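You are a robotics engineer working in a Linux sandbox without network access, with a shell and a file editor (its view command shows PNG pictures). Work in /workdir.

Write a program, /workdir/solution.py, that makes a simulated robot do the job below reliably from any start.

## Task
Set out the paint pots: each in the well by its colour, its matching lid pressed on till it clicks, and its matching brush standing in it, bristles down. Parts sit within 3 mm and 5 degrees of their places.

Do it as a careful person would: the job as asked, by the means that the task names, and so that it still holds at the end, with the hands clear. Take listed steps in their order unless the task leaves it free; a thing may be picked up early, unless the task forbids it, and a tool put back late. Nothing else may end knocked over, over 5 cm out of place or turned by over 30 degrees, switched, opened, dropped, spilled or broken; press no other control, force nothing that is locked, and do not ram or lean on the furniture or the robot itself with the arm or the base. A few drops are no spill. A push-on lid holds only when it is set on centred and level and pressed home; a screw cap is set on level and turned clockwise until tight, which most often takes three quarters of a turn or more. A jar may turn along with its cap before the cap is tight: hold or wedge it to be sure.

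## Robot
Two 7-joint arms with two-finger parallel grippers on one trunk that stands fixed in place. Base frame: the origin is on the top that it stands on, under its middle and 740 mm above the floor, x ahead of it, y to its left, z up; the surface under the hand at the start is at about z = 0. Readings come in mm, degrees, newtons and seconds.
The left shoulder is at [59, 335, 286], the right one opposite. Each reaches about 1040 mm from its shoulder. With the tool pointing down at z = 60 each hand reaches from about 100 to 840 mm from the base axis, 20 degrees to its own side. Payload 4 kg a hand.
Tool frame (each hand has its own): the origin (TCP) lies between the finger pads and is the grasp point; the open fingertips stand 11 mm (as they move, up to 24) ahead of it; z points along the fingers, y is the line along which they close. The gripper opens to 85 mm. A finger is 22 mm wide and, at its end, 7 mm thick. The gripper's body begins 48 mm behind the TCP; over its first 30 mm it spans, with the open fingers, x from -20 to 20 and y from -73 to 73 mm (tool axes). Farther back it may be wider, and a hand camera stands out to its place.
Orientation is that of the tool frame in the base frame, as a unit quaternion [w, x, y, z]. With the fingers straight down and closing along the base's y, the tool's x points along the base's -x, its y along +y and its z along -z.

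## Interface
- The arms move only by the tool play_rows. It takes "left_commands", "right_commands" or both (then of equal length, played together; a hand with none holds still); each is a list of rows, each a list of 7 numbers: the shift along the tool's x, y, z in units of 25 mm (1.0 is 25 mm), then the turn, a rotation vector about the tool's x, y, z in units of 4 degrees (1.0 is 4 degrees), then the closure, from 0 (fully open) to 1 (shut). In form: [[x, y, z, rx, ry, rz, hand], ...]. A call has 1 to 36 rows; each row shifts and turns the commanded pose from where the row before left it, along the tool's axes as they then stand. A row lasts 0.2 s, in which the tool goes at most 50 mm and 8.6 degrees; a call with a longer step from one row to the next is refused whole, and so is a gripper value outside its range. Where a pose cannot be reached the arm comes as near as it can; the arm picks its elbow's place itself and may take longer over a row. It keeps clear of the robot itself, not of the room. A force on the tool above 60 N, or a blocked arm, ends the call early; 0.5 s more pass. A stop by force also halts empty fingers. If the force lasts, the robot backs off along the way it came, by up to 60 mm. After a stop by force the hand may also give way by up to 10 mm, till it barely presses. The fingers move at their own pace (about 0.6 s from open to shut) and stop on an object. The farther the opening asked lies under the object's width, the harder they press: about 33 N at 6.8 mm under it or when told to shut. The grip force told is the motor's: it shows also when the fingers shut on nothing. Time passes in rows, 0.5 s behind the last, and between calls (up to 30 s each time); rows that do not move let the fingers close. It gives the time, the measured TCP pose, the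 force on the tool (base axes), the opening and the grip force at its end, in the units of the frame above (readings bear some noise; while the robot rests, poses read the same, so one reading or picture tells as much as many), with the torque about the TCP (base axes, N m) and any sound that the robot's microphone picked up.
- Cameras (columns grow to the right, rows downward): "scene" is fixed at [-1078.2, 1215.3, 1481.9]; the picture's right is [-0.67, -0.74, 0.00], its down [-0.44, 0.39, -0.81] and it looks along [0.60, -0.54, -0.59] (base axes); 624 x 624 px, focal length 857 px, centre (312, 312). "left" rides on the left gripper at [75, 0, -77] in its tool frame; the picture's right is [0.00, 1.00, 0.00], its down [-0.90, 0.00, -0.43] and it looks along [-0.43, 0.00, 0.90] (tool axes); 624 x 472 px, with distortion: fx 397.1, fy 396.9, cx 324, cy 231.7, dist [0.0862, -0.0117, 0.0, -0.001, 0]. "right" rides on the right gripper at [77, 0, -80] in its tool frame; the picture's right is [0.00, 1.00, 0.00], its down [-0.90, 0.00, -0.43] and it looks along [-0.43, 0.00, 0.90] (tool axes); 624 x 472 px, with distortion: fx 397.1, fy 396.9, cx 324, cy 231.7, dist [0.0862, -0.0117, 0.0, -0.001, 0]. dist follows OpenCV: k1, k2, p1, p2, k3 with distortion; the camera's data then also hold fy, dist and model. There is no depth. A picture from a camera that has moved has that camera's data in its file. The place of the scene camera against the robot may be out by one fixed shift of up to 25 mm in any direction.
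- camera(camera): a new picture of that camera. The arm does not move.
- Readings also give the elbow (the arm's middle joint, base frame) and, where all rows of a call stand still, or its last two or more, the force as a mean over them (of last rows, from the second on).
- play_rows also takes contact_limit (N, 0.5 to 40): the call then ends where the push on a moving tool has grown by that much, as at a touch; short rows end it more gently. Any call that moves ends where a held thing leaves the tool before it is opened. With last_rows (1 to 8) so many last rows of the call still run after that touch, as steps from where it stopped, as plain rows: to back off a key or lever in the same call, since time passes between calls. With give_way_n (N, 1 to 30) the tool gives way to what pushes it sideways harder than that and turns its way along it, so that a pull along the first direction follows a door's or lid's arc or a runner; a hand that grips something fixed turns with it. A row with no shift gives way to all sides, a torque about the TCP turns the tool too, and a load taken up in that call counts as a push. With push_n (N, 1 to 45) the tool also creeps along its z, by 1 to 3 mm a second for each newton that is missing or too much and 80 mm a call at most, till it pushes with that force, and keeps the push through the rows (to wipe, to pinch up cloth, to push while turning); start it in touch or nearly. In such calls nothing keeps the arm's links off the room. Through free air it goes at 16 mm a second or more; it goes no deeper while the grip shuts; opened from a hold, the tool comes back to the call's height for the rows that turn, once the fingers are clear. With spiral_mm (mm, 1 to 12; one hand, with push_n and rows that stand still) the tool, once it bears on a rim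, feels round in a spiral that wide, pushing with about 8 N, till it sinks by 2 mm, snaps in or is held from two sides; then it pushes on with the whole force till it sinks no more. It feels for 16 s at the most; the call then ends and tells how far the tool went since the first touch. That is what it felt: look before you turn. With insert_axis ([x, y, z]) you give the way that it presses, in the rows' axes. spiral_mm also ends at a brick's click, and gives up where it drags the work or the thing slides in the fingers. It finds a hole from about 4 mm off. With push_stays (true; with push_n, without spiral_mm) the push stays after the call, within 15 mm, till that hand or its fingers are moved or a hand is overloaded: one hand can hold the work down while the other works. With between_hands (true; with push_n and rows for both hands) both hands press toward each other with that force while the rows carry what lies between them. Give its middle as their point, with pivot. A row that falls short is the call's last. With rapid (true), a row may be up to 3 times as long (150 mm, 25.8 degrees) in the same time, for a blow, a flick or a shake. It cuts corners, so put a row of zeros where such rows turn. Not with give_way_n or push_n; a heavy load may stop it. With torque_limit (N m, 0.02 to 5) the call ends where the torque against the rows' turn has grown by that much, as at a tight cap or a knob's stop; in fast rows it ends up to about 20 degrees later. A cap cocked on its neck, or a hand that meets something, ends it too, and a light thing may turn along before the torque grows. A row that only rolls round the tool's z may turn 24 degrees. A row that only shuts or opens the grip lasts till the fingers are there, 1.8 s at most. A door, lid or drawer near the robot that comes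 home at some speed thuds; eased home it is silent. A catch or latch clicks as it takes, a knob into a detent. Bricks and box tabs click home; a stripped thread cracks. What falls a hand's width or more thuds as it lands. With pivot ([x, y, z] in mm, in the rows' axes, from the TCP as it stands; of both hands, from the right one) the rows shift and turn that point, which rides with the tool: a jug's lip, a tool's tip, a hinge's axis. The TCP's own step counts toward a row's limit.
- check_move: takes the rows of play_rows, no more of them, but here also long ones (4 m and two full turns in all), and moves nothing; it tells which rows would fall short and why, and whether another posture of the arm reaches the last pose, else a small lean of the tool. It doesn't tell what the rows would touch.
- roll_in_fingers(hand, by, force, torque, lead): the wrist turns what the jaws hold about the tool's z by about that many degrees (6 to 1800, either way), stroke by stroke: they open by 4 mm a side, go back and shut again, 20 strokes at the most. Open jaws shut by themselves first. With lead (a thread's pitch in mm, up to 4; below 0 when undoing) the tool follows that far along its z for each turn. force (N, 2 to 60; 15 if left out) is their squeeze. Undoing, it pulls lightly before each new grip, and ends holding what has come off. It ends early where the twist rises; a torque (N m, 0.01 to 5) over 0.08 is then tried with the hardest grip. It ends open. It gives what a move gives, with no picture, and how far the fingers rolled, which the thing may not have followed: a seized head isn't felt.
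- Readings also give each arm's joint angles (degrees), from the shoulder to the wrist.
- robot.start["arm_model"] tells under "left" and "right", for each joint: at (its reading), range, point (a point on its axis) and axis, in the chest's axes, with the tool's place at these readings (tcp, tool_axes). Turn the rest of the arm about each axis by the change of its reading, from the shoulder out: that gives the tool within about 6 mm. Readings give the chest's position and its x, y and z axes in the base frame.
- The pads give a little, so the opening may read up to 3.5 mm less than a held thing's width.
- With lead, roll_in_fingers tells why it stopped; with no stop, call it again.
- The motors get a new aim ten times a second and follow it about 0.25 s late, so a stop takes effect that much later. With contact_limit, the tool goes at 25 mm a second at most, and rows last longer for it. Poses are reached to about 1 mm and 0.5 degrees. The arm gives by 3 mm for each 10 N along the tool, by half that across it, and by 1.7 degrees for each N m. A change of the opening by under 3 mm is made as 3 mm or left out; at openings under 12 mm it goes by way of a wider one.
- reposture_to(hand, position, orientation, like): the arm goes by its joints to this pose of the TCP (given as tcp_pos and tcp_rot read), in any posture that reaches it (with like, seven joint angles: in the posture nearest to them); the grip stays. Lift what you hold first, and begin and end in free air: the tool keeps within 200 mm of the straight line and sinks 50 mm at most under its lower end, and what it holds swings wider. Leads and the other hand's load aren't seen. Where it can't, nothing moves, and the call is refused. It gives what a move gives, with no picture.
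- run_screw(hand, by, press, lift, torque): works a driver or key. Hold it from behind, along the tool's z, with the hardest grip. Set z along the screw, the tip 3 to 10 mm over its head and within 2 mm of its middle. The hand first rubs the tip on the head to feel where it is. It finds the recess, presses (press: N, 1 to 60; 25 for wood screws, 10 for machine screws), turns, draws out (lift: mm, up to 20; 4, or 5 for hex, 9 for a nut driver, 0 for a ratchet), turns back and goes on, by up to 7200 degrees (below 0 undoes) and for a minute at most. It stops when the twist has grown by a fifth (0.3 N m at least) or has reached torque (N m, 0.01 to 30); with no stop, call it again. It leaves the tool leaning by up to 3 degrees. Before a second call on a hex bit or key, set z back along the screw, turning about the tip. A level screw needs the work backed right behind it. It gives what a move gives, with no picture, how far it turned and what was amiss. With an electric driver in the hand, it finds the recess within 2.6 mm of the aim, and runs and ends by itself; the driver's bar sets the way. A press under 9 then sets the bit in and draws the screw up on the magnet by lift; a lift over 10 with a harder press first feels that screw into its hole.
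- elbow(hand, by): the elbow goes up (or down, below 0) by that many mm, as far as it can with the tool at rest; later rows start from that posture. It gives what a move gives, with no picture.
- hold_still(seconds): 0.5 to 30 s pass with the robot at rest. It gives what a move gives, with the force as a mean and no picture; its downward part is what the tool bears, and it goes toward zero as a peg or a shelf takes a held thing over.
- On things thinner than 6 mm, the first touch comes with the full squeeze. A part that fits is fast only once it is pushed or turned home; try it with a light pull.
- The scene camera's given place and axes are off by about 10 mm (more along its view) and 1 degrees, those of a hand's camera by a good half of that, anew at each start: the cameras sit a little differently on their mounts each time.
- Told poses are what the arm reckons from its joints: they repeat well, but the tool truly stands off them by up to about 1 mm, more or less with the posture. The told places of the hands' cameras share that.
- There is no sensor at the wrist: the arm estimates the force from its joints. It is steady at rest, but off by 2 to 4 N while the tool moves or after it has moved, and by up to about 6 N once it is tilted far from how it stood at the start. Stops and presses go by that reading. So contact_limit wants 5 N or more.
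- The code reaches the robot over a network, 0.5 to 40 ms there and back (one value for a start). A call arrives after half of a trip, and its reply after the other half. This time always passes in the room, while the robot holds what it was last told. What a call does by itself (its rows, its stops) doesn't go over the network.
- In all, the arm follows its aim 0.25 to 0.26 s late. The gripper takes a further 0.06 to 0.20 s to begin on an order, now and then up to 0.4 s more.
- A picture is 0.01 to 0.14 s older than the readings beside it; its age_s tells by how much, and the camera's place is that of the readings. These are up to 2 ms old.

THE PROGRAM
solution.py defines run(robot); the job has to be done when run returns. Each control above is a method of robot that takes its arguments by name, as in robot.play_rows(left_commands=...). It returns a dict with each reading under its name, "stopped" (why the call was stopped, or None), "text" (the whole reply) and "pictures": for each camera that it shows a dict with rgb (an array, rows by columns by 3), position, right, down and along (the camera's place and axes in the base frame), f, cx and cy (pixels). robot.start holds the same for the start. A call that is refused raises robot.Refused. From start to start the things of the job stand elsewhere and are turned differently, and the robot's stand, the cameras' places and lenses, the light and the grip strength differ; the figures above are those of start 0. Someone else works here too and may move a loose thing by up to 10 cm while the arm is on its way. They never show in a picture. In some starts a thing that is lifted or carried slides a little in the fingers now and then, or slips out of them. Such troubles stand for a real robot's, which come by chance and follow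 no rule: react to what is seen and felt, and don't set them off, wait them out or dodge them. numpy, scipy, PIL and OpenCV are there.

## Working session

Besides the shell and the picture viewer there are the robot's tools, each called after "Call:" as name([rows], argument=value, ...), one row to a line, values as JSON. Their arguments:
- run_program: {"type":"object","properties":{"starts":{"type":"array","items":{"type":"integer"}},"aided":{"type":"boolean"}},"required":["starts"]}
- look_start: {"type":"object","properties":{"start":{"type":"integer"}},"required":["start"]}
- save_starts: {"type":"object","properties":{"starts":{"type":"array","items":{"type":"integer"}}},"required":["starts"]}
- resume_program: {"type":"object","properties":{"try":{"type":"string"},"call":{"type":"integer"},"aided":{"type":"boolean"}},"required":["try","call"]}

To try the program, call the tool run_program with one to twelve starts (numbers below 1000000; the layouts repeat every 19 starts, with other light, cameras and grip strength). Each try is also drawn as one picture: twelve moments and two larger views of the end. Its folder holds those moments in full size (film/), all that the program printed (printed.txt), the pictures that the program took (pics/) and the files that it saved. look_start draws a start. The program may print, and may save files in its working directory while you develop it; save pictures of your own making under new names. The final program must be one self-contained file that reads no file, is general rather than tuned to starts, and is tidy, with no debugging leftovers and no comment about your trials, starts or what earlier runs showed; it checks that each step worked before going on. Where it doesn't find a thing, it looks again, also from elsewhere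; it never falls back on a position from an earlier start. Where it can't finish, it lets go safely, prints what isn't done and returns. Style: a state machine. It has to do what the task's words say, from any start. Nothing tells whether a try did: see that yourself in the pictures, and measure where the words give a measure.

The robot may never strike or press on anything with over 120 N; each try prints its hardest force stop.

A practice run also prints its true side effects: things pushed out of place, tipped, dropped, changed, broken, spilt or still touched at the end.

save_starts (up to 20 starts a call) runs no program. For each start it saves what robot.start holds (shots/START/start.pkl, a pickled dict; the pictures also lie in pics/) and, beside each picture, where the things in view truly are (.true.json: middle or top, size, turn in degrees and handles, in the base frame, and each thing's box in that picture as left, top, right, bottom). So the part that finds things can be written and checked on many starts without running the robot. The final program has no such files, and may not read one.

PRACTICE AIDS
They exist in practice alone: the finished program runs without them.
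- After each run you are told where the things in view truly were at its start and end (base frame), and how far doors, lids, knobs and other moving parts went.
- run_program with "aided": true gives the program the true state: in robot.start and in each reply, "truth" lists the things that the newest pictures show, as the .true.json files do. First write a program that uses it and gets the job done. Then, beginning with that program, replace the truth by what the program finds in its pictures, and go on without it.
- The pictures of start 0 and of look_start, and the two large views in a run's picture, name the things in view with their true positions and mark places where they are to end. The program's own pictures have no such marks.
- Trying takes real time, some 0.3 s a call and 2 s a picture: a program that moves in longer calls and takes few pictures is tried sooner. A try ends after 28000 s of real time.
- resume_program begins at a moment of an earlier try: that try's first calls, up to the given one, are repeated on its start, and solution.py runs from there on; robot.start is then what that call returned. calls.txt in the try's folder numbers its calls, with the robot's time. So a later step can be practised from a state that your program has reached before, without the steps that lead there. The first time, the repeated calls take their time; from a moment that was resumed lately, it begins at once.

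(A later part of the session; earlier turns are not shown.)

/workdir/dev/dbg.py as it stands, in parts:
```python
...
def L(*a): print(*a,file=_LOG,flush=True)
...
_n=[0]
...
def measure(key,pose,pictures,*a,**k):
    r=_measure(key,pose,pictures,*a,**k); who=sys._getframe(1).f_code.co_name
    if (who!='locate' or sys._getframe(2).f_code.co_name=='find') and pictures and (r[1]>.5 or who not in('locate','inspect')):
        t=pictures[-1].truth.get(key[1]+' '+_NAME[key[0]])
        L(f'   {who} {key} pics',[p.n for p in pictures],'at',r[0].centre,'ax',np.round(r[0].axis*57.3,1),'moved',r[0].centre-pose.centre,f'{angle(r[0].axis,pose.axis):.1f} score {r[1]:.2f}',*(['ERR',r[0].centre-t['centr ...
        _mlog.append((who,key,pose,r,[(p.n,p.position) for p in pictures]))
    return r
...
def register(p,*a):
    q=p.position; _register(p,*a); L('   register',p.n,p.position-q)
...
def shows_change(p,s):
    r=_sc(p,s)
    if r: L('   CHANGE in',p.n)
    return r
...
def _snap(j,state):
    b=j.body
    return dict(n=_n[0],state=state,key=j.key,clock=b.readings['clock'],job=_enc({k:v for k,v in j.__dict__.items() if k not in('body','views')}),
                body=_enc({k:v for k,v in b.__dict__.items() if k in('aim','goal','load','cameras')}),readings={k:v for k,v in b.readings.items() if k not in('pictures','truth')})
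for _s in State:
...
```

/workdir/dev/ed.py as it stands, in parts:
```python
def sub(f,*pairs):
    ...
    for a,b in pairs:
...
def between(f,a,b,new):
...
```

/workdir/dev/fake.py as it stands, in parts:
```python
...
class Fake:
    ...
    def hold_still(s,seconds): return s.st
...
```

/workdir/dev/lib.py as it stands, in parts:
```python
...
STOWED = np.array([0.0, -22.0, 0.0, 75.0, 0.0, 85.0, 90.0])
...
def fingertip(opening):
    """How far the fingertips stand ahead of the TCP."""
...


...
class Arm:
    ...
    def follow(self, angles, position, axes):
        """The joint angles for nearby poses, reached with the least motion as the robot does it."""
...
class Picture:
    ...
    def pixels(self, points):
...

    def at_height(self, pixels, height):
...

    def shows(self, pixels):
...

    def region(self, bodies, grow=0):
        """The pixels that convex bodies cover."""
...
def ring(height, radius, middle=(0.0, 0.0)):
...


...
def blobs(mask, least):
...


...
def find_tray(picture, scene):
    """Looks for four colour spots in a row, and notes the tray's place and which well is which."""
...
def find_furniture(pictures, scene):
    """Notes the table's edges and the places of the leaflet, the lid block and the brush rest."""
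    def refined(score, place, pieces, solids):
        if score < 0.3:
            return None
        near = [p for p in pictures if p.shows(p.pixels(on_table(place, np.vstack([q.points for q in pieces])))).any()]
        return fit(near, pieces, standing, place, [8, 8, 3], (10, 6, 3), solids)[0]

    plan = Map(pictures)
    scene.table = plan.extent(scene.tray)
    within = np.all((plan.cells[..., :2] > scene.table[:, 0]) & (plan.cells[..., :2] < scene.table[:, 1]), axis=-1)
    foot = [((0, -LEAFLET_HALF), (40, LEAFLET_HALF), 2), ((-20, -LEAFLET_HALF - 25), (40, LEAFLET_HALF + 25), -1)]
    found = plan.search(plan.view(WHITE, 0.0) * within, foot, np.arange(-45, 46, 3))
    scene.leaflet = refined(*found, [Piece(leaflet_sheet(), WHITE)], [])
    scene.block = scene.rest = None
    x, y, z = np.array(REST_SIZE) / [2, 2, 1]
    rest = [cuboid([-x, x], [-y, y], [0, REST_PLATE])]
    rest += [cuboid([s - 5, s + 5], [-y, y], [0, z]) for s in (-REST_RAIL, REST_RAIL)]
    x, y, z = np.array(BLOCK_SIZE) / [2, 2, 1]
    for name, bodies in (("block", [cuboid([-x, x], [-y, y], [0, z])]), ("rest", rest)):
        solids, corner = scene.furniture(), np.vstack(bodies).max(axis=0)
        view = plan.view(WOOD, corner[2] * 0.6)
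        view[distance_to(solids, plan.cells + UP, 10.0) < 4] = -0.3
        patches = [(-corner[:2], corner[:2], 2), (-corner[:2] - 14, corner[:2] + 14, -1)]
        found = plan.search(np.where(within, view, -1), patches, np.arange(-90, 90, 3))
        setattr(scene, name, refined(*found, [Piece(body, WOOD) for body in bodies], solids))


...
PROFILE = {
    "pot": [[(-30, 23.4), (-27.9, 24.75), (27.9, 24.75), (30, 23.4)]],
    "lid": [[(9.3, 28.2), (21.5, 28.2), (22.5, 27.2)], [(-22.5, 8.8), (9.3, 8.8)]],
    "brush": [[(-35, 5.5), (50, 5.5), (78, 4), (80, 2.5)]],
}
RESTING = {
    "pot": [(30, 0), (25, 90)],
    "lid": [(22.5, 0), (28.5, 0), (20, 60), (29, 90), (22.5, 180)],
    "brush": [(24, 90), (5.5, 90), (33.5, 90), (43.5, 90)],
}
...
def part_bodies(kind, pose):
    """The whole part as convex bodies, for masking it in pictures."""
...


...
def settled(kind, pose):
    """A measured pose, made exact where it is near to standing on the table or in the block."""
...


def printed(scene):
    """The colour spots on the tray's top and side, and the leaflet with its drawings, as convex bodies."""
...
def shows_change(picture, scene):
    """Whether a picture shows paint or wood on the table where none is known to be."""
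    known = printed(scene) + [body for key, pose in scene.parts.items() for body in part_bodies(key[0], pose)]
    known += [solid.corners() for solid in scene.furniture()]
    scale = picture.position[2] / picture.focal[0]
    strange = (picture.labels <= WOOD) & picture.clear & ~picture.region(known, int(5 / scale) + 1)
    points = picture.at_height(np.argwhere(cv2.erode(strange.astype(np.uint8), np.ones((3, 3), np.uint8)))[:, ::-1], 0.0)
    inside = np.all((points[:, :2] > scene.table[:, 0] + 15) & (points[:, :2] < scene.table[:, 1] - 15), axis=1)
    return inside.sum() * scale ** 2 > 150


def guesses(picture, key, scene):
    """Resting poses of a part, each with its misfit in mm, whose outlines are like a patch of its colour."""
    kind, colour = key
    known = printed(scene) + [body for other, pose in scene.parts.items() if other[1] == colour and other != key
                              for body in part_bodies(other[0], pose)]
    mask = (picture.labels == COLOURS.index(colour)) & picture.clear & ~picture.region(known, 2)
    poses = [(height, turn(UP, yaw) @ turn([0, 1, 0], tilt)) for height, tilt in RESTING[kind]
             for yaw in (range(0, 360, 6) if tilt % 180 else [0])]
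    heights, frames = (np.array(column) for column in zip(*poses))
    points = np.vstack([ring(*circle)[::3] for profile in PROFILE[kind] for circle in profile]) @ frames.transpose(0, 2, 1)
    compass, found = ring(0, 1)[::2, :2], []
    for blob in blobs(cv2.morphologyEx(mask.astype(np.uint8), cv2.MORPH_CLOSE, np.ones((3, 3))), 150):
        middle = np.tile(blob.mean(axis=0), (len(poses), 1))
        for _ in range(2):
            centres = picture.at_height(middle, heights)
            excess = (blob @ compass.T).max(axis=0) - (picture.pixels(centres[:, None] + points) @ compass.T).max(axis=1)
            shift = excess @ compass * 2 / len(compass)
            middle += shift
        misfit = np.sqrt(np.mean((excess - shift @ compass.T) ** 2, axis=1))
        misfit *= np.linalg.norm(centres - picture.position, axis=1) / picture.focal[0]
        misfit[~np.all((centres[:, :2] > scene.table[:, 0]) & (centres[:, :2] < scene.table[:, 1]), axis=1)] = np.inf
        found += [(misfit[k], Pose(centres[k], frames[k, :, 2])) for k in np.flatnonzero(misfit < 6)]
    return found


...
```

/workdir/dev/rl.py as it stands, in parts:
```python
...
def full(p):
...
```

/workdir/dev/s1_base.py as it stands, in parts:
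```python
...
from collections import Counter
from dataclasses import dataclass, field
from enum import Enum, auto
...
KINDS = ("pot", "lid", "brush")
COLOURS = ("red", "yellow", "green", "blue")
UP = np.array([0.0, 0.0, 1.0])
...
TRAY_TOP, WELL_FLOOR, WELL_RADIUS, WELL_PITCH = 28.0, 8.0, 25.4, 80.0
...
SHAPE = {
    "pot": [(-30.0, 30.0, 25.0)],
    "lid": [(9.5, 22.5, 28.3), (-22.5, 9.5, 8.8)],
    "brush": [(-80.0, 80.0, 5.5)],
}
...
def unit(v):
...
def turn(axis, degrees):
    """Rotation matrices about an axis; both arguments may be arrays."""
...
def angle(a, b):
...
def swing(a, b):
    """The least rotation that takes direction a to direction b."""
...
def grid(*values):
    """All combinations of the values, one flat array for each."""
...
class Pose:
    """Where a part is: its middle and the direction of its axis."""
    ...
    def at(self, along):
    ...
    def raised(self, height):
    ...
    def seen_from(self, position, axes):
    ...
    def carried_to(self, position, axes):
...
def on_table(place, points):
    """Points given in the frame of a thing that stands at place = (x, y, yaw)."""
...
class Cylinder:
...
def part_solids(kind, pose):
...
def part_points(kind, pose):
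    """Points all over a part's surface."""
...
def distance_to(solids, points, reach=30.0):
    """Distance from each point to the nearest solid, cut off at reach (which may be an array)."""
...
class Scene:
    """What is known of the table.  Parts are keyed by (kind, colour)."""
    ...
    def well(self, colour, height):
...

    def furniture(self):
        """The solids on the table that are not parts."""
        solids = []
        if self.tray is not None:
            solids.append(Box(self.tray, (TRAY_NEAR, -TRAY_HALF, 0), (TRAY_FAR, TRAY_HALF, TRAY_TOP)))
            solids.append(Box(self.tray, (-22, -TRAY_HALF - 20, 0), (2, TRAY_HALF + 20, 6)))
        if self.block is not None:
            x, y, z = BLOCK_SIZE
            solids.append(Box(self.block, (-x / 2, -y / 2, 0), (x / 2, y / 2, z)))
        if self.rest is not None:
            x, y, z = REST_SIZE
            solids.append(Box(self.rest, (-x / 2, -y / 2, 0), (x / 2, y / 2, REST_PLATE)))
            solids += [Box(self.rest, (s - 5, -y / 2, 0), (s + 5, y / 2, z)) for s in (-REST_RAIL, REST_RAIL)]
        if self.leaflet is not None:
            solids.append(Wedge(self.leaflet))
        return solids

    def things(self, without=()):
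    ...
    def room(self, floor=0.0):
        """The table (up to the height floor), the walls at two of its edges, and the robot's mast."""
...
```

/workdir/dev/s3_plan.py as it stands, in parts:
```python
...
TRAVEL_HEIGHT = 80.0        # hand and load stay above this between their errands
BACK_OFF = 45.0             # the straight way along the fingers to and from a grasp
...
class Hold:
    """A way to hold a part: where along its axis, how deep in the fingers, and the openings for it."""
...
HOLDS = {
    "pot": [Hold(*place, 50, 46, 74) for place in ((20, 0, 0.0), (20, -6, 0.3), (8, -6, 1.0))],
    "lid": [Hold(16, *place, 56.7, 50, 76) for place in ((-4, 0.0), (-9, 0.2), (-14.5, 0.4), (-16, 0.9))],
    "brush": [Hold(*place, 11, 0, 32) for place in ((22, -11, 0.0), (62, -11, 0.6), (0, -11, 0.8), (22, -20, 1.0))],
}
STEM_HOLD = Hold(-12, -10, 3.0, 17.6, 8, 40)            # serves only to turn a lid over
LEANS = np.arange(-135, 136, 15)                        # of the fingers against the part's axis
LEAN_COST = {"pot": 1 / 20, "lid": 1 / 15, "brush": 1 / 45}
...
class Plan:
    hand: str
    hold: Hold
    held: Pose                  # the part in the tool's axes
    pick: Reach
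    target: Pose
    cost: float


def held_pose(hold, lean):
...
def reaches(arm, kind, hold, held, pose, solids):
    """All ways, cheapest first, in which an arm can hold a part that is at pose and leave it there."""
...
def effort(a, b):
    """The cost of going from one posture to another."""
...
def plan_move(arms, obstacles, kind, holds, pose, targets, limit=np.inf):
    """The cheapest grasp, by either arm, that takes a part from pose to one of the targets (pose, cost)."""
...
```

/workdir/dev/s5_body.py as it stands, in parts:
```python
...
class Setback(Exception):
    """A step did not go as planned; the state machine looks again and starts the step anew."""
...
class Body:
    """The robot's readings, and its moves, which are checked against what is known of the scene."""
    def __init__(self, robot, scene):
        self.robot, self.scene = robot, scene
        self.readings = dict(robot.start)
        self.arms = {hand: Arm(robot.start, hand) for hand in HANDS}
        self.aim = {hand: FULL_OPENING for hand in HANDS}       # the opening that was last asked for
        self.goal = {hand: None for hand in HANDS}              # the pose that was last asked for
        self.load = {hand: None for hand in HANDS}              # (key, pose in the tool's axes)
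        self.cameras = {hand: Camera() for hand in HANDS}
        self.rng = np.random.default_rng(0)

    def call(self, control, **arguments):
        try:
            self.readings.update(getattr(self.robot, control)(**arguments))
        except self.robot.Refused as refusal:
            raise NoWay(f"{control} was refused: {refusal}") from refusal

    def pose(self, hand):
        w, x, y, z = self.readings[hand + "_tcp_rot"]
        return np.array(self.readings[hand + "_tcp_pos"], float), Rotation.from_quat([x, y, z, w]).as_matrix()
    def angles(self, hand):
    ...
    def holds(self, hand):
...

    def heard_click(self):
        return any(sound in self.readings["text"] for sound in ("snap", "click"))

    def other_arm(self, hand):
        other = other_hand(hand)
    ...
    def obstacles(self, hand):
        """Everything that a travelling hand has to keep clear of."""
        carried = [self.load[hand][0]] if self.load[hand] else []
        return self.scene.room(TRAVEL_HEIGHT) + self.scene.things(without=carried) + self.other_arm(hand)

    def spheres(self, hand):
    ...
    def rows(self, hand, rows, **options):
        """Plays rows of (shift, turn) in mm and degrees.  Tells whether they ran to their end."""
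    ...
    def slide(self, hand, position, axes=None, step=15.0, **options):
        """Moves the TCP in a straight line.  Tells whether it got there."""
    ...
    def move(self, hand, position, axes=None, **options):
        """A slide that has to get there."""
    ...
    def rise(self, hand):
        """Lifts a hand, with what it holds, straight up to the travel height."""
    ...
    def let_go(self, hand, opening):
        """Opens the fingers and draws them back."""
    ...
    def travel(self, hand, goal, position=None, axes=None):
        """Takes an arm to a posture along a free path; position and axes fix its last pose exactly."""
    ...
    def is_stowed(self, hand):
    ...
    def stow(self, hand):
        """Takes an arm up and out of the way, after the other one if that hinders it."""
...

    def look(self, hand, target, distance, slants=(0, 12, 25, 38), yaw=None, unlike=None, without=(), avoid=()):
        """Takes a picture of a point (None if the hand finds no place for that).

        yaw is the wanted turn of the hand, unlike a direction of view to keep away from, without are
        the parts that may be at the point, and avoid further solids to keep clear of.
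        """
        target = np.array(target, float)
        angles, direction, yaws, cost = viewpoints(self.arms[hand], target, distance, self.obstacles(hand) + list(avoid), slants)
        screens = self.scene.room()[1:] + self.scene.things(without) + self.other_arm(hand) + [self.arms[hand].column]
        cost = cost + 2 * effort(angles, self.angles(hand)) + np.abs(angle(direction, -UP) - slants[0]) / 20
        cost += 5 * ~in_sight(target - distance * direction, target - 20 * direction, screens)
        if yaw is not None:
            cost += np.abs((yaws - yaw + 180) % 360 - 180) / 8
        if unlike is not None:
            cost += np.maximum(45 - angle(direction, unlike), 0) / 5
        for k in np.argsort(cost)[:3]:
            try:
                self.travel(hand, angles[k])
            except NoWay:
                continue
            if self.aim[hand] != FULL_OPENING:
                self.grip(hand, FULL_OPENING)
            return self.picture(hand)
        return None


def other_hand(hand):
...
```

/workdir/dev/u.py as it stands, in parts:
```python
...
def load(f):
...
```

```bash
cd /workdir/dev; cat > e.py <<'EOF'
from ed import *
# ---- body
sub('s5_body.py',
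('''        self.rng = np.random.default_rng(0)
''','''        self.clicked = False                                    # whether a click was heard since this was cleared
        self.rng = np.random.default_rng(0)
'''),
('''from refusal

''','''from refusal
        self.clicked |= any(sound in self.readings["text"] for sound in ("snap", "click"))

'''),
('''    def heard_click(self):
        return any(sound in self.readings["text"] for sound in ("snap", "click"))

''',''),
('''        return self.scene.room(TRAVEL_HEIGHT) + self.scene.things(without=carried) + self.other_arm(hand)
''','''        swaying = [Cylinder(pose.centre, pose.at(88), 16) for key, pose in self.scene.parts.items() if key[0] == "brush" and pose.tilt() < 20]
        return self.scene.room(TRAVEL_HEIGHT) + self.scene.things(without=carried) + swaying + self.other_arm(hand)
'''),
('yaw=None, unlike=None, without','yaw=None, unlike=(), without'),
('unlike a direction of view to keep away from, without are\n        the parts','unlike are directions of view to keep away from, without\n        the parts'),
('''        if unlike is not None:
            cost += np.maximum(45 - angle(direction, unlike), 0) / 5
''','''        for other in unlike:
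            cost += np.maximum(45 - angle(direction, other), 0) / 5
'''))
# ---- vision
between('s4_vision.py','def guesses(',None,'''def patches(picture, key, scene):
    """The patches of a part's colour that nothing else accounts for, each as its pixels."""
    known = printed(scene) + [body for other, pose in scene.parts.items() if other[1] == key[1] and other != key
                              for body in part_bodies(other[0], pose)]
    mask = (picture.labels == COLOURS.index(key[1])) & picture.clear & ~picture.region(known, 2)
    return blobs(cv2.morphologyEx(mask.astype(np.uint8), cv2.MORPH_CLOSE, np.ones((3, 3))), 100)


def traces(key, pictures, scene):
    """Points on the table where a part's colour shows, the likeliest first."""
    found = [(len(blob), picture.at_height(blob.mean(axis=0), 25.0)) for picture in pictures for blob in patches(picture, key, scene)]
    points = []
    for _, point in sorted(found, key=lambda trace: -trace[0]):
        if scene.on_top(point) and all(np.linalg.norm(point - other) > 70 for other in points):
            points.append(point)
    return points


def ways_to_lie(kind, anyhow):
    """Heights of a part's middle and its axes: as it rests by itself, or anyhow, as after a fall."""
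    ways = [(height, tilt, yaw) for height, tilt in RESTING[kind] for yaw in (range(0, 360, 6) if tilt % 180 else [0])]
    if anyhow:
        for tilt in range(0, 181, 10):
            depth = -part_points(kind, Pose(0 * UP, turn([0, 1, 0], tilt) @ UP))[:, 2].min()
            ways += product(depth + np.arange(0, 85, 14), [tilt], range(0, 360, 12) if tilt % 180 else [0])
    height, tilt, yaw = np.transpose(ways)
    return height, turn(UP, yaw) @ turn([0, 1, 0], tilt)


def guesses(picture, key, scene, anyhow):
    """Poses of a part, each with its misfit in mm, whose outlines are like a patch of its colour."""
    heights, frames = ways_to_lie(key[0], anyhow)
    points = np.vstack([ring(*circle)[::3] for profile in PROFILE[key[0]] for circle in profile]) @ frames.transpose(0, 2, 1)
    compass, found = ring(0, 1)[::2, :2], []
    for blob in patches(picture, key, scene):
        middle = np.tile(blob.mean(axis=0), (len(frames), 1))
        for _ in range(2):
            centres = picture.at_height(middle, heights)
            excess = (blob @ compass.T).max(axis=0) - (picture.pixels(centres[:, None] + points) @ compass.T).max(axis=1)
            shift = excess @ compass * 2 / len(compass)
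            middle += shift
        misfit = np.sqrt(np.mean((excess - shift @ compass.T) ** 2, axis=1))
        misfit *= np.linalg.norm(centres - picture.position, axis=1) / picture.focal[0]
        found += [(misfit[k], Pose(centres[k], frames[k, :, 2])) for k in np.flatnonzero((misfit < 6) & scene.on_top(centres))]
    return found


def rests(kind, pose, solids, sunk):
    """Whether a part could lie so: on something, and no deeper inside anything than sunk."""
    a, b, _ = SHAPE[kind][0]
    points = part_points(kind, pose)
    borne = min(points[:, 2].min(), distance_to(solids, points).min()) < 5
    return borne and distance_to(solids, pose.at(np.linspace(a, b, 81)[:, None])).min() > -sunk


def nearest(pictures, point):
    """The pictures that show a point, from the nearest on."""
    return sorted((p for p in pictures if p.shows(p.pixels(point))), key=lambda p: np.linalg.norm(p.position - point))[:4]


def locate(key, pictures, scene, anyhow=False):
    """The pose of a loose part that the pictures bear out best, and how well (None if it is not seen)."""
    solids, tried, best = scene.things(without=[key]), [], (None, 0.0)
    poses = [(-1.0, scene.parts[key])] if key in scene.parts else []
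    poses += [guess for picture in pictures for guess in guesses(picture, key, scene, anyhow)]
    for misfit, pose in sorted(poses, key=lambda guess: guess[0]):
        if len(tried) == (40 if anyhow else 6) or best[1] > 0.92:
            break
        if any(np.linalg.norm(pose.centre - old.centre) < 12 and angle(pose.axis, old.axis) < (15 if anyhow else 35) for old in tried):
            continue
        if misfit >= 0 and not rests(key[0], pose, solids, 25 if anyhow else 3.5):
            continue
        tried.append(pose)
        near = nearest(pictures, pose.centre)
        if near:
            spread = [10] * 5 if anyhow else [10, 10, 2, 3, 3 if pose.tilt() % 180 < 1 else 10]
            fitted, score = measure(key, pose, near, solids, spread, 14 if anyhow else 8)
            score -= 0.02 * max(abs(fitted.centre[2] - pose.centre[2]) - 2.5 * spread[2], 0)
            if score > best[1]:
                best = fitted, score
    return best


def seated(key, pictures, scene):
    """The pose of a part that is at or near its place, and how well the pictures bear it out."""
    home, best = scene.home(key), (None, 0.0)
    near, foot, brush = nearest(pictures, home.centre), SHAPE[key[0]][-1][0], key[0] == "brush"
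    solids = scene.things([key] + [("pot", key[1])] * (key[0] == "lid"))
    for tilt, yaw in [(0, 0), *product((3, 6) if brush else (), range(0, 360, 45))]:
        if near and best[1] < 0.8:
            axis = turn(UP, yaw) @ turn([0, 1, 0], tilt) @ UP
            found = measure(key, Pose(home.at(foot) - foot * axis, axis), near, solids, [3, 3, 0.7 if brush else 3, 3, 3], 14)
            best = max(best, found, key=lambda result: result[1])
    return best
''')
sub('s4_vision.py',('''    inside = np.all((points[:, :2] > scene.table[:, 0] + 15) & (points[:, :2] < scene.table[:, 1] - 15), axis=1)
    return inside.sum() * scale ** 2 > 150''','''    return scene.on_top(points, 15).sum() * scale ** 2 > 150'''),
('''np.all((plan.cells[..., :2] > scene.table[:, 0]) & (plan.cells[..., :2] < scene.table[:, 1]), axis=-1)''','scene.on_top(plan.cells)'))
sub('s1_base.py',('''    def furniture(self):''','''    def on_top(self, points, margin=0.0):
        return np.all((points[..., :2] > self.table[:, 0] + margin) & (points[..., :2] < self.table[:, 1] - margin), axis=-1)

    def furniture(self):'''))
EOF
python3 e.py; cat > s6_job.py <<'EOF'
# ---------------------------------------------------------------- the job

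# Points on the table that each hand looks at to map it (y toward the hand's own side).
MAP_POINTS = ((110, 130), (210, 400), (430, 330), (520, 60), (700, 300), (290, 0))
TRAY_VIEWS = ((380, 95), (340, 165), (240, -130), (230, 150), (230, 25))       # distance and yaw
ENTRY = {"pot": 26.0, "lid": 15.0, "brush": 67.0}       # the height over its place at which a part is lined up
SHORT = {"pot": [0.0], "lid": [0.0], "brush": [0.0, 12.0, 24.0]}    # heights over its place to let it go at
LAID = {"pot": [(31, 0), (27, 90)], "lid": [(24, 0), (24, 60)], "brush": [(18, 90)]}    # heights and tilts to lay it aside at
TRIES = 6               # for each part
SEEN = 0.65             # the share of an outline that has to be borne out
PRESS_HOLD = Hold(22.5, -fingertip(38), 0, 38, 38, 42)      # the fingertips on a lid's flat ring
STAND_HOLD = Hold(64, 0, 0, 11, 13, 52)                     # the fingers round the end of a standing brush


class State(Enum):
    CALIBRATE = auto()
    MAP = auto()
    CHOOSE = auto()
    SEARCH = auto()
    FIND = auto()
    PICK = auto()
    CARRY = auto()
    INSERT = auto()
    RELEASE = auto()
    PRESS = auto()
    STAND = auto()
    CHECK = auto()
    LAY = auto()
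    RECOVER = auto()
    REVIEW = auto()
    END = auto()


FINISH = {"pot": State.CHECK, "lid": State.PRESS, "brush": State.STAND}     # what follows once a part is in its seat


def name(key):
    return f"{key[1]} {key[0]}" if key else "table"


def in_seat(kind, pose, home):
    """Whether a part is so near its place that it need not be taken again."""
    along = -36.0 if kind == "brush" else 0.0           # where a brush passes through the lid
    offset = pose.at(along) - home.at(along)
    return np.linalg.norm(offset[:2]) < (6 if kind == "brush" else 3) and abs(offset[2]) < 4 and pose.tilt() < (12 if kind == "brush" else 5)


def in_place(kind, pose, home):
    """Whether a part is as it should end.  A brush shows its lean best at its top."""
    return in_seat(kind, pose, home) and (kind != "brush" or np.linalg.norm((pose.at(80) - home.centre)[:2]) < 3.8)


class Job:
    """The state machine.  Each state is the method of its name, and returns the next state."""

    def __init__(self, robot):
        self.scene = Scene()
        self.body = Body(robot, self.scene)
        self.key = self.plan = self.hand = self.witness = None
        self.survey, self.views = [], []        # the latest pictures of the table, and of the part in work
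        self.fumbles = 0                        # setbacks since the part in work was taken
        self.clicked = set()
        self.tries, self.alarms, self.presses, self.visits = Counter(), Counter(), Counter(), Counter()
        self.calibrated = False

    def run(self):
        state = State.CALIBRATE
        while state is not State.END and self.visits[State.RECOVER] < 60:
            self.visits[state] += 1
            try:
                state = getattr(self, state.name.lower())()
            except Setback as setback:
                print(f"{state.name.lower()} {name(self.key)}: {setback}")
                state = State.RECOVER
        self.end()

    # ------------------------------------------------------------ getting to know the table

    def calibrate(self):
        """Finds the tray, and from it how each hand's camera sits."""
        body, scene = self.body, self.scene
        for hand in HANDS:
            body.slide(hand, np.r_[body.pose(hand)[0][:2], 360.0], step=30)
        places = []
        for hand in HANDS:
            side = body.arms[hand].side
            body.stow(other_hand(hand))
            for x, y in ((290, 0), (290, 140), (290, -140), (420, 0), (170, 0)):
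                picture = body.look(hand, (x, y, 0) if scene.tray is None else on_table(scene.tray, UP), 450, (0, 12, 25), 30 * side)
                if picture and find_tray(picture, scene):
                    break
            else:
                raise Setback("the tray is not in sight")
            pictures = [picture]
            for distance, yaw in TRAY_VIEWS:
                picture = body.look(hand, on_table(scene.tray, (-10, 0, TRAY_TOP)), distance, (0, 12, 25), yaw * side)
                if picture:
                    pictures.append(picture)
                    agreement = calibrate(pictures, scene, [20, 20, 3])
            if len(pictures) < 4 or agreement.min() < 0.5:
                raise Setback(f"the {hand} camera's pictures of the tray do not agree")
            places.append(scene.tray)
        scene.tray, self.calibrated = np.mean(places, axis=0), True
        return State.MAP

    def map(self):
        """Looks over the whole table, and notes the furniture and the loose parts."""
        body, scene, pictures = self.body, self.scene, []
        for hand in sorted(HANDS, key=body.is_stowed):
            body.stow(other_hand(hand))
            pictures += [body.look(hand, (x, y * body.arms[hand].side, 0), 480) for x, y in MAP_POINTS]
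        self.survey = [picture for picture in pictures if picture]
        find_furniture(self.survey, scene)
        for place in (scene.rest, scene.block):
            if place is not None:
                self.survey += self.look_at(on_table(place, (0, 0, 30)), 400)
        if any(place is None for place in (scene.rest, scene.block, scene.leaflet)):
            self.look_further()
        find_furniture(self.survey, scene)
        loose = [key for key in product(KINDS, COLOURS) if key not in scene.done]
        for key in loose:
            scene.parts.pop(key, None)
        for least in (0.85, SEEN - 0.1):
            for key in [key for key in loose if key not in scene.parts]:
                pose, score = self.best_pose(key, self.survey)
                if score > least:
                    scene.parts[key] = pose
        return State.CHOOSE

    def look_further(self):
        """Adds pictures of the whole table from other places."""
        for y, x in product((560, 190, -190, -560), (120, 360, 600)):
            target = np.array([x, y, 0.0]) + self.body.rng.uniform(-50, 50, 3) * [1, 1, 0]
            self.survey += self.look_at(target, 430, slants=(25, 12, 38, 0), unlike=[p.axes[2] for p in nearest(self.survey, target)[:1]])

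    def look_at(self, target, distance, **options):
        """A list with a picture of a point, by the nearer hand if it can; empty if neither can."""
        for hand in sorted(HANDS, key=lambda h: -self.body.arms[h].side * target[1] + 100 * self.body.is_stowed(h)):
            self.body.stow(other_hand(hand))
            picture = self.body.look(hand, target, distance, **options)
            if picture:
                return [picture]
        return []

    def view_part(self, point):
        """Adds a close picture of the part in work, from a new direction."""
        self.views += self.look_at(point, 270, slants=(25, 12, 38, 0), without=[(kind, self.key[1]) for kind in KINDS],
                                   unlike=[picture.axes[2] for picture in self.views])

    def best_pose(self, key, pictures):
        """Where the pictures show a part, on the table or in its seat, and how well."""
        found = locate(key, pictures, self.scene)
        if found[1] < 0.85 and self.tries[key]:
            pose, score = seated(key, pictures, self.scene)
            if score > found[1] and in_seat(key[0], pose, self.scene.home(key)):
                return pose, score
        return found

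    def alarmed(self, picture):
        """Whether a picture calls for a new map.  One part's turn gives rise to two at the most."""
        if self.alarms[self.key] >= 2 or not shows_change(picture, self.scene):
            return False
        self.alarms[self.key] += 1
        self.tries[self.key] -= 1
        print("something on the table has moved")
        return True

    # ------------------------------------------------------------ finding a part and taking it

    def choose(self):
        """All pots come first, then the lids, then the brushes.  A part that gave trouble waits its turn."""
        done = self.scene.done
        for below, kind in zip((None,) + KINDS, KINDS):
            ready = [(kind, colour) for colour in COLOURS if (kind, colour) not in done
                     and self.tries[kind, colour] < TRIES and (below is None or (below, colour) in done)]
            if ready:
                self.key = min(ready, key=lambda key: self.tries[key] // 3)
                self.tries[self.key] += 1
                return State.FIND if self.key in self.scene.parts else State.SEARCH
        return State.REVIEW

    def search(self):
        """Looks for a part that is not on the map, however it lies, wherever its colour shows."""
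        scene, key = self.scene, self.key
        for further in (False, True):
            if further:
                self.look_further()
            for point in traces(key, self.survey, scene)[:3]:
                self.views = []
                for _ in range(3):
                    self.view_part(point)
                pose, score = max(self.best_pose(key, self.views), locate(key, self.views, scene, True), key=lambda found: found[1])
                if score > SEEN:
                    scene.parts[key] = pose
                    return State.FIND
        self.tries[key] += 1
        raise Setback("it is not in sight")

    def find(self):
        """Looks closely at the part, and plans its move."""
        scene, key = self.scene, self.key
        self.views, self.witness = [], None
        for _ in range(3):
            known = scene.parts[key]
            self.view_part(known.centre)
            pose, score = self.best_pose(key, self.views)
            if score > SEEN:
                scene.parts[key] = settled(key[0], pose)
                if np.linalg.norm(pose.centre - known.centre) < 5:
                    break
        else:
            raise Setback("it is not where it was seen")
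        if self.alarmed(self.views[-1]):
            return State.MAP
        if in_seat(key[0], pose, scene.home(key)) and self.presses[key] < 2:
            return FINISH[key[0]]
        self.plan = self.plan_home(scene.parts[key]) or self.plan_aside()
        if self.plan is None:
            raise Setback("no grasp takes it to its place")
        self.hand = self.plan.hand
        return State.PICK

    def solids_for(self, hand):
        """What a hand has to keep clear of as it works at the part."""
        return self.scene.room() + self.scene.things([self.key]) + self.body.arms[other_hand(hand)].solids(STOWED)

    def plan_home(self, pose, limit=np.inf):
        kind, home = self.key[0], self.scene.home(self.key)
        targets = [(home.raised(height), height / 8) for height in SHORT[kind]]
        return plan_move(self.body.arms, {hand: self.solids_for(hand) for hand in HANDS}, kind, HOLDS[kind], pose, targets, limit)

    def free_places(self):
        """Poses in which the part can be laid down, with room round it, on either side of the table."""
        x, y = grid(np.arange(180.0, 560.0, 20.0), np.arange(-460.0, 461.0, 20.0))
        spots = np.c_[x, y, np.full(len(x), 20.0)]
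        solids = self.solids_for("left")[1:] + [self.body.arms["left"].column]
        merit = distance_to(solids, spots, 170.0) - 0.15 * np.hypot(x - 380, np.abs(y) - 200) - 1000 * ~self.scene.on_top(spots, 110)
        best = [np.argmax(merit - 1000 * (side * y < 0)) for side in (1, -1)]
        return [Pose(np.array([x[k], y[k], height]), turn(UP, yaw) @ turn([0, 1, 0], tilt) @ UP)
                for height, tilt in LAID[self.key[0]] for k in best for yaw in (range(0, 360, 30) if tilt else [0])]

    def plan_aside(self):
        """A move that lays the part on the table so that a second one can take it to its place."""
        kind, onward = self.key[0], [(pose, self.plan_home(pose, 9.0)) for pose in self.free_places()]
        plan = plan_move(self.body.arms, {hand: self.solids_for(hand) for hand in HANDS}, kind, HOLDS[kind] + SPARE_HOLDS[kind],
                         self.scene.parts[self.key], [(pose, plan.cost) for pose, plan in onward if plan])
        return plan and replace(plan, aside=True)

    def pick(self):
        body, scene, key, plan, hand = self.body, self.scene, self.key, self.plan, self.hand
        body.stow(other_hand(hand))
        body.travel(hand, plan.pick.hover_angles, plan.pick.hover, plan.pick.axes)
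        body.grip(hand, plan.hold.opening)
        picture, known = body.picture(hand), scene.parts[key]
        if self.alarmed(picture):
            return State.MAP
        pose, score = measure(key, known, self.views + [picture], scene.things([key]), [4, 4, 3, 3, 3], 12)
        if score < SEEN or np.linalg.norm(pose.centre - known.centre) > 6:
            raise Setback("it is not where it was seen")
        pose = scene.parts[key] = settled(key[0], pose)
        axes = swing(known.axis, pose.axis) @ plan.pick.axes
        position = pose.centre - axes @ plan.held.centre
        body.move(hand, position - BACK_OFF * axes[:, 2], axes)
        body.slide(hand, position, axes, step=5, contact_limit=7)
        if np.linalg.norm(body.pose(hand)[0] - position) > 3:
            body.let_go(hand, plan.hold.opening)
            raise Setback("the fingers met something on their way to it")
        body.grip(hand, plan.hold.squeeze)
        if not body.holds(hand) or abs(body.opening(hand) - plan.hold.width) > 7:
            body.let_go(hand, plan.hold.opening)
            raise Setback("the fingers did not get it")
        held = scene.parts.pop(key).seen_from(*body.pose(hand))
        body.load[hand] = key, Pose(held.centre * [1, 0, 1], unit(held.axis * [1, 0, 1]))
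        self.fumbles, self.presses[key], body.clicked = 0, 0, False
        body.rise(hand)
        if not body.holds(hand):
            raise Setback("it did not come up with the hand")
        return State.LAY if plan.aside else State.CARRY

    # ------------------------------------------------------------ setting it in its place

    def carried(self):
        return self.body.load[self.hand][1].carried_to(*self.body.pose(self.hand))

    def take_over(self, targets):
        """Takes the held part to above the handiest of the targets.  Returns that and the way to it."""
        body, hand = self.body, self.hand
        held, here, solids = body.load[hand][1], body.angles(hand), self.solids_for(hand)
        ways = [(way.cost + effort(here, way.lifted_angles) + target.tilt() / 30, target, way) for target in targets
                for way in reaches(body.arms[hand], self.key[0], self.plan.hold, held, target, solids)]
        if not ways:
            raise Setback("it cannot be set down as it is held")
        _, target, way = min(ways, key=lambda choice: choice[0])
        body.stow(other_hand(hand))
        body.travel(hand, way.lifted_angles, way.lifted, way.axes)
        return target, way

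    def carry(self):
        """Takes the part to above its place, and measures how it sits in the fingers."""
        for _ in range(3):
            before = self.body.load[self.hand][1]
            _, way = self.take_over([self.plan.target])
            if self.key[0] == "brush":
                self.post_witness(way)
            self.inspect()
            held = self.body.load[self.hand][1]
            if np.linalg.norm(held.centre - before.centre) < 6 and angle(held.axis, before.axis) < 6:
                break
        return State.INSERT

    def post_witness(self, way):
        """Sets the other hand where its camera sees the brush's tip and the lid, across the fingers."""
        body, arm = self.body, self.body.arms[self.hand]
        low = arm.follow(way.lifted_angles[None], way.position[None], way.axes[None])[0]
        back = arm.follow(low[None], way.hover[None], way.axes[None])[0]
        ahead = np.cross(UP, way.axes[:, 1])
        picture = body.look(other_hand(self.hand), self.scene.well(self.key[1], 95), 260, (55, 45, 65),
                            unlike=[side * ahead - 0.7 * UP for side in (-1, 1)], without=[("lid", self.key[1])],
                            avoid=arm.solids(low) + arm.solids(back))
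        self.witness = other_hand(self.hand) if picture else None

    def inspect(self):
        """Measures, against the tray, where the held part is, and notes how it sits in the fingers."""
        body, scene, key, hand = self.body, self.scene, self.key, self.hand
        if not body.holds(hand):
            raise Setback("it has slipped out of the fingers")
        expected, (tcp, tool), best = self.carried(), body.pose(hand), (None, 0.0)
        pictures = [body.picture(viewer) for viewer in (hand, self.witness) if viewer]
        for picture in pictures:
            picture.arms = []
            register(picture, scene, scene.things() + part_solids(key[0], expected))
        squeeze = max(1 - body.opening(hand) / self.plan.hold.width, 0) if key[0] == "lid" else 0.0
        for pivot, drop in product((0, 10, -10, 22, -22, 40, -40), (0, 7, 14)):
            grip, swung = tcp - self.plan.hold.depth * tool[:, 2], turn(tool[:, 1], pivot)
            guess = Pose(grip + swung @ (expected.centre - grip), swung @ expected.axis).raised(-drop)
            found = measure(key, guess, pictures, scene.things(), [3, 3, 3, 5, 1], 16, tool[:, 1], squeeze)
            best = max(best, found, key=lambda result: result[1])
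            if best[1] > 0.7:
                break
        if best[1] < 0.5:
            raise Setback("it cannot be made out in the fingers")
        body.load[hand] = key, best[0].seen_from(tcp, tool)

    def bring(self, wanted):
        """The pose of the tool that puts the held part at the wanted pose."""
        held, axes = self.body.load[self.hand][1], self.body.pose(self.hand)[1]
        axes = swing(axes @ held.axis, wanted.axis) @ axes
        return wanted.centre - axes @ held.centre, axes

    def insert(self):
        """Lines the part up just over its seat, and lowers it in by feel."""
        body, key, hand, target = self.body, self.key, self.hand, self.plan.target
        over = self.scene.home(key).raised(ENTRY[key[0]])
        for _ in range(4):
            body.move(hand, *self.bring(over), step=10, contact_limit=8)
            self.inspect()
            if np.linalg.norm(self.carried().centre - over.centre) < 2 and self.carried().tilt() < 2.5:
                break
        body.move(hand, *self.bring(over.raised(-3)))
        body.slide(hand, *self.bring(target.raised(-3)), step=4, contact_limit=6)
        if not body.holds(hand):
            raise Setback("it has slipped out of the fingers")
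        if self.carried().centre[2] > target.centre[2] + 2.5:
            axis = body.pose(hand)[1].T @ -UP
            body.rows(hand, np.zeros((3, 6)), push_n=9, spiral_mm=4, insert_axis=axis.tolist())
            body.slide(hand, body.pose(hand)[0] + (target.centre[2] - 2 - self.carried().centre[2]) * UP, step=4, contact_limit=6)
        if self.carried().centre[2] > target.centre[2] + 3:
            raise Setback("it does not go in")
        return State.RELEASE

    def release(self):
        body, key = self.body, self.key
        self.scene.parts[key] = self.scene.home(key)
        body.let_go(self.hand, self.plan.hold.opening)
        if self.witness:
            body.stow(self.witness)
        if key[0] == "lid" and body.clicked:
            self.clicked.add(key)
        self.views = [body.picture(self.hand)] if key[0] == "pot" else []
        return FINISH[key[0]]

    def hover(self, hold, height, closing=0 * UP):
        """Takes a hand, fingers down, over the part in its seat, and looks at the part.

        The fingers are to close along the level direction closing, if one is given.  Returns the part's
        pose, and the pose of the tool that has the hold at the height over the part's place.
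        """
        body, scene, key = self.body, self.scene, self.key
        ways = [(way.cost + 3 * effort(body.angles(hand), way.hover_angles) + 30 * abs(way.axes[:, 0] @ closing), hand, way)
                for hand in HANDS for way in reaches(body.arms[hand], key[0], hold, held_pose(hold, 0),
                                                     scene.home(key).raised(height), self.solids_for(hand))]
        if not ways:
            raise Setback("no hand gets over it")
        _, self.hand, way = min(ways, key=lambda choice: choice[0])
        body.stow(other_hand(self.hand))
        body.travel(self.hand, way.hover_angles, way.hover, way.axes)
        body.grip(self.hand, max(body.aim[self.hand], 52))
        picture = body.picture(self.hand)
        told = picture.position
        register(picture, scene, [solid for other, pose in scene.parts.items() for solid in part_solids(other[0], pose)])
        pose, score = seated(key, [picture], scene)
        if score < 0.5 or not in_seat(key[0], pose, scene.home(key)):
            raise Setback("it does not sit centred and level in its place")
        return pose, way.position + told - picture.position, way.axes

    def press(self):
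        """Presses the lid home with the fingertips, straight from above, until it clicks."""
        body, key = self.body, self.key
        if key not in self.clicked:
            self.presses[key] += 1
            _, position, axes = self.hover(PRESS_HOLD, 5)
            hand, body.clicked = self.hand, False
            body.grip(hand, PRESS_HOLD.squeeze)
            body.move(hand, position, axes)
            body.slide(hand, position - 12 * UP, step=3, contact_limit=6)
            for force in (22, 34, 45):
                if not body.clicked:
                    body.rows(hand, np.zeros((8, 6)), push_n=force)
            body.let_go(hand, PRESS_HOLD.opening)
            if not body.clicked:
                raise Setback("it did not click")
            self.clicked.add(key)
        self.views = [body.picture(self.hand)]
        return State.CHECK

    def stand(self):
        """Sets a leaning brush upright: the fingers close in on it along its lean, but do not grip it."""
        body, scene, key = self.body, self.scene, self.key
        home, lean = scene.home(key), 0 * UP
        for _ in range(8):
            pose, position, axes = self.hover(STAND_HOLD, 15, lean)
            if in_place("brush", pose, home):
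                scene.parts[key] = pose
                scene.done.add(key)
                return State.CHOOSE
            lean = unit((pose.at(80) - home.centre) * [1, 1, 0])
            if abs(axes[:, 0] @ lean) < 0.3:
                hand, axes = self.hand, swing(axes[:, 1], lean * np.sign(axes[:, 1] @ lean)) @ axes
                body.move(hand, position + BACK_OFF * UP, axes)
                body.grip(hand, 2 * np.linalg.norm((pose.at(80) - home.centre)[:2]) + 20)
                body.move(hand, position - 15 * UP, axes, step=8, contact_limit=6)
                for opening in np.arange(STAND_HOLD.squeeze, body.aim[hand] - 3, 3.5)[::-1]:
                    body.grip(hand, opening)
                body.call("hold_still", seconds=1.5)
                body.let_go(hand, STAND_HOLD.opening)
        raise Setback("it does not stay upright")

    def is_home(self, key):
        """Whether the latest pictures show a part in its place."""
        pose, score = seated(key, self.views, self.scene)
        return score > 0.5 and in_place(key[0], pose, self.scene.home(key))

    def check(self):
        scene, key = self.scene, self.key
        for _ in range(3):
            for picture in self.views[-1:]:
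                register(picture, scene, [solid for other, pose in scene.parts.items() for solid in part_solids(other[0], pose)])
            if self.is_home(key):
                scene.parts[key] = scene.home(key)
                scene.done.add(key)
                return State.CHOOSE
            self.view_part(scene.home(key).centre)
        raise Setback("it is not seen in its place")

    # ------------------------------------------------------------ when things go wrong, and the end

    def lay(self):
        """Lays the held part on the table, to be taken anew."""
        body, hand = self.body, self.hand
        self.witness = None
        target, _ = self.take_over([self.plan.target] if self.plan.aside and not self.fumbles else self.free_places())
        with suppress(Setback):
            self.inspect()
            body.move(hand, *self.bring(target.raised(40)), contact_limit=8)
        self.scene.parts[self.key] = self.set_down(hand)
        self.tries[self.key] -= self.plan.aside and self.visits[State.LAY] < 8
        return State.CHOOSE

    def set_down(self, hand):
        """Lowers what a hand holds until it meets something, and lets it go.  Returns where it was left."""
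        body = self.body
        body.slide(hand, body.pose(hand)[0] * [1, 1, 0], step=5, contact_limit=6)
        pose = self.carried()
        body.let_go(hand, self.plan.hold.opening)
        return pose

    def recover(self):
        """A part that is still in the fingers gets a second try and is then laid down; else all is mapped anew."""
        body, hand = self.body, self.hand
        if not self.calibrated:
            return State.CALIBRATE if self.visits[State.CALIBRATE] < 3 else State.END
        if hand and body.load[hand] and body.holds(hand):
            self.fumbles += 1
            if self.fumbles < 4:
                body.rise(hand)
                return State.CARRY if self.fumbles == 1 and not self.plan.aside else State.LAY
            self.set_down(hand)
        for hand in HANDS:
            body.load[hand] = None
            body.rise(hand)
        return State.MAP

    def review(self):
        """Looks at all that was set out once more.  What is not in its place goes back into work."""
        scene, self.views = self.scene, []
        for y in (90, 90, -90, -90):
            self.views += self.look_at(on_table(scene.tray, (0, y, 90)), 330, slants=(45, 38, 55, 25), without=list(scene.done),
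                                       unlike=[picture.axes[2] for picture in self.views[-1:]])
        for picture in self.views:
            register(picture, scene, [solid for key, pose in scene.parts.items() for solid in part_solids(key[0], pose)])
        amiss = {key for key in scene.done if not self.is_home(key)}
        for key in amiss:
            print(f"the {name(key)} is not in its place any more")
        scene.done -= amiss
        return State.CHOOSE if amiss and self.visits[State.REVIEW] < 4 else State.END

    def end(self):
        body = self.body
        for hand in sorted(HANDS, key=lambda h: not body.load[h]):
            with suppress(Setback):
                if body.load[hand]:
                    self.set_down(hand)
                body.stow(hand)
        undone = [name(key) for key in product(KINDS, COLOURS) if key not in self.scene.done]
        print("Not done: " + ", ".join(undone) if undone else "All four paint pots are set out.")


def run(robot):
    Job(robot).run()
EOF
cat > e.py <<'EOF'
from ed import *
sub('s1_base.py',('from dataclasses import dataclass, field','from contextlib import suppress\nfrom dataclasses import dataclass, field, replace'))
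sub('s3_plan.py',('''STEM_HOLD = Hold(-12, -10, 3.0, 17.6, 8, 40)            # serves only to turn a lid over
''','''SPARE_HOLDS = {                                         # these serve only to lay a part aside
    "pot": [Hold(along, -6, 1.5, 50, 46, 74) for along in (-8, -20)],
    "lid": [Hold(-12, -10, 3.0, 17.6, 8, 40)],
    "brush": [Hold(along, -20, 1.5, 11, 0, 22) for along in (62, 22, -20, -45)],
}
'''),('''    target: Pose
    cost: float
''','''    target: Pose
    cost: float
    aside: bool = False         # whether the target is a stop on the way to the part's place
'''))
sub('dbg.py',("not in('body','views')","not in('body','views','survey','visits')"),("in('aim','goal','load','cameras')","in('aim','goal','load','cameras','clicked')"),
("""    if (who!='locate' or sys._getframe(2).f_code.co_name=='find') and pictures and (r[1]>.5 or who not in('locate','inspect')):
""","""    up=[sys._getframe(i).f_code.co_name for i in (2,3)]
    if 'map' not in up and pictures and (r[1]>.5 or who not in('locate','inspect','seated')) and not (who=='locate' and 'search' in up and r[1]<.65):
"""))
EOF
python3 e.py; cat > x1.py <<'EOF'
# ---- experiment: knock the brush and right it again, several times
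_stand=Job.stand; _rng=np.random.default_rng(1)
def _T(self):
    b=self.body; r=b.robot.hold_still(seconds=0.5); _n[0]+=1
    t=[t for t in r['truth'] if t.get('name')==self.key[1]+' chubby brush']
    return t and (np.array(t[0]['centre'][:2])-self.scene.home(self.key).centre[:2],t[0]['tilt'])
_lg=Body.let_go
def _let(self,hand,opening):
    _lg(self,hand,opening); j=_job[0]
    if j.key[0]=='brush': L('   AFTER',STAND_HOLD.squeeze if opening==52 else 'release',_T(j))
Body.let_go=_let
def stand(self):
    for i in range(3):
        r=_stand(self); b=self.body; h=self.hand; L('   STOOD',_T(self))
        if i==2: return r
        p,R=b.pose(h); a=_rng.uniform(0,6.28); self.scene.done.discard(self.key)
        c=np.r_[self.scene.home(self.key).centre[:2],165]
        b.grip(h,20); b.move(h,c); b.slide(h,c+R[:,1]*11*(-1)**i+R[:,0]*_rng.uniform(-3,3),step=12); b.grip(h,60); b.move(h,p); L('   KNOCKED',_T(self))
Job.stand=stand
EOF
cd ..; dev/build.sh dev/dbg.py dev/x1.py; python3 -m pyflakes dev/lib.py
```

```text
1984 solution.py
python3.13: No module named pyflakes
```

Call:
run_program(starts=[102], aided=true)

```text
start 102: the program ran to its end; ended at 1559 s after 1074 calls; force stops 0; side effects: none; picture: runs/014_start102/film.png
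truly, at the start (base frame, mm): red paint pot middle [337.0, 322.0, 30.0], turned -26.0 degrees; red chubby brush middle [294.0, -372.0, 24.0], turned -92.0 degrees; yellow paint pot middle [418.0, 476.0, 30.0], turned -34.0 degrees; yellow chubby brush middle [300.0, -222.0, 24.0], turned -92.0 degrees; green paint pot middle [153.0, 365.0, 30.0], turned 5.0 degrees; green chubby brush middle [296.0, -322.0, 24.0], turned -92.0 degrees; blue paint pot middle [161.0, 210.0, 30.0], turned 9.0 degrees; blue chubby brush middle [298.0, -274.0, 24.0], turned -92.0 degrees; red funnel lid middle [401.0, 134.0, 29.0], turned -83.0 degrees; yellow funnel lid middle [413.0, -94.0, 20.0], turned 147.0 degrees; green funnel lid middle [391.0, 213.0, 29.0], turned -83.0 degrees; blue funnel lid middle [476.0, 3.0, 20.0], turned 133.0 degrees; leaflet middle [637.0, 28.0, 133.0], turned -92.0 degrees; lid block middle [405.0, 94.0, 19.0], turned -83.0 degrees; brush rest middle [297.0, -298.0, 13.0], turned -92.0 degrees
truly, at the end (base frame, mm): red paint pot middle [310.0, 140.0, 38.0], turned -16.0 degrees; red chubby brush middle [309.0, 141.0, 98.0], turned 139.0 degrees; yellow paint pot middle [310.0, 60.0, 38.0], turned -104.0 degrees; yellow chubby brush middle [308.0, 60.0, 98.0], turned 125.0 degrees; green paint pot middle [310.0, -20.0, 38.0], turned -3.0 degrees; green chubby brush middle [311.0, -20.0, 98.0], turned 116.0 degrees; blue paint pot middle [310.0, -100.0, 38.0], turned -2.0 degrees; blue chubby brush middle [310.0, -100.0, 98.0], turned 92.0 degrees; red funnel lid middle [310.0, 140.0, 50.0], turned -72.0 degrees; yellow funnel lid middle [310.0, 60.0, 50.0], turned 177.0 degrees; green funnel lid middle [310.0, -20.0, 50.0], turned -93.0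 degrees; blue funnel lid middle [310.0, -100.0, 50.0], turned 114.0 degrees
stand yellow brush: it does not stay upright
All four paint pots are set out.
```

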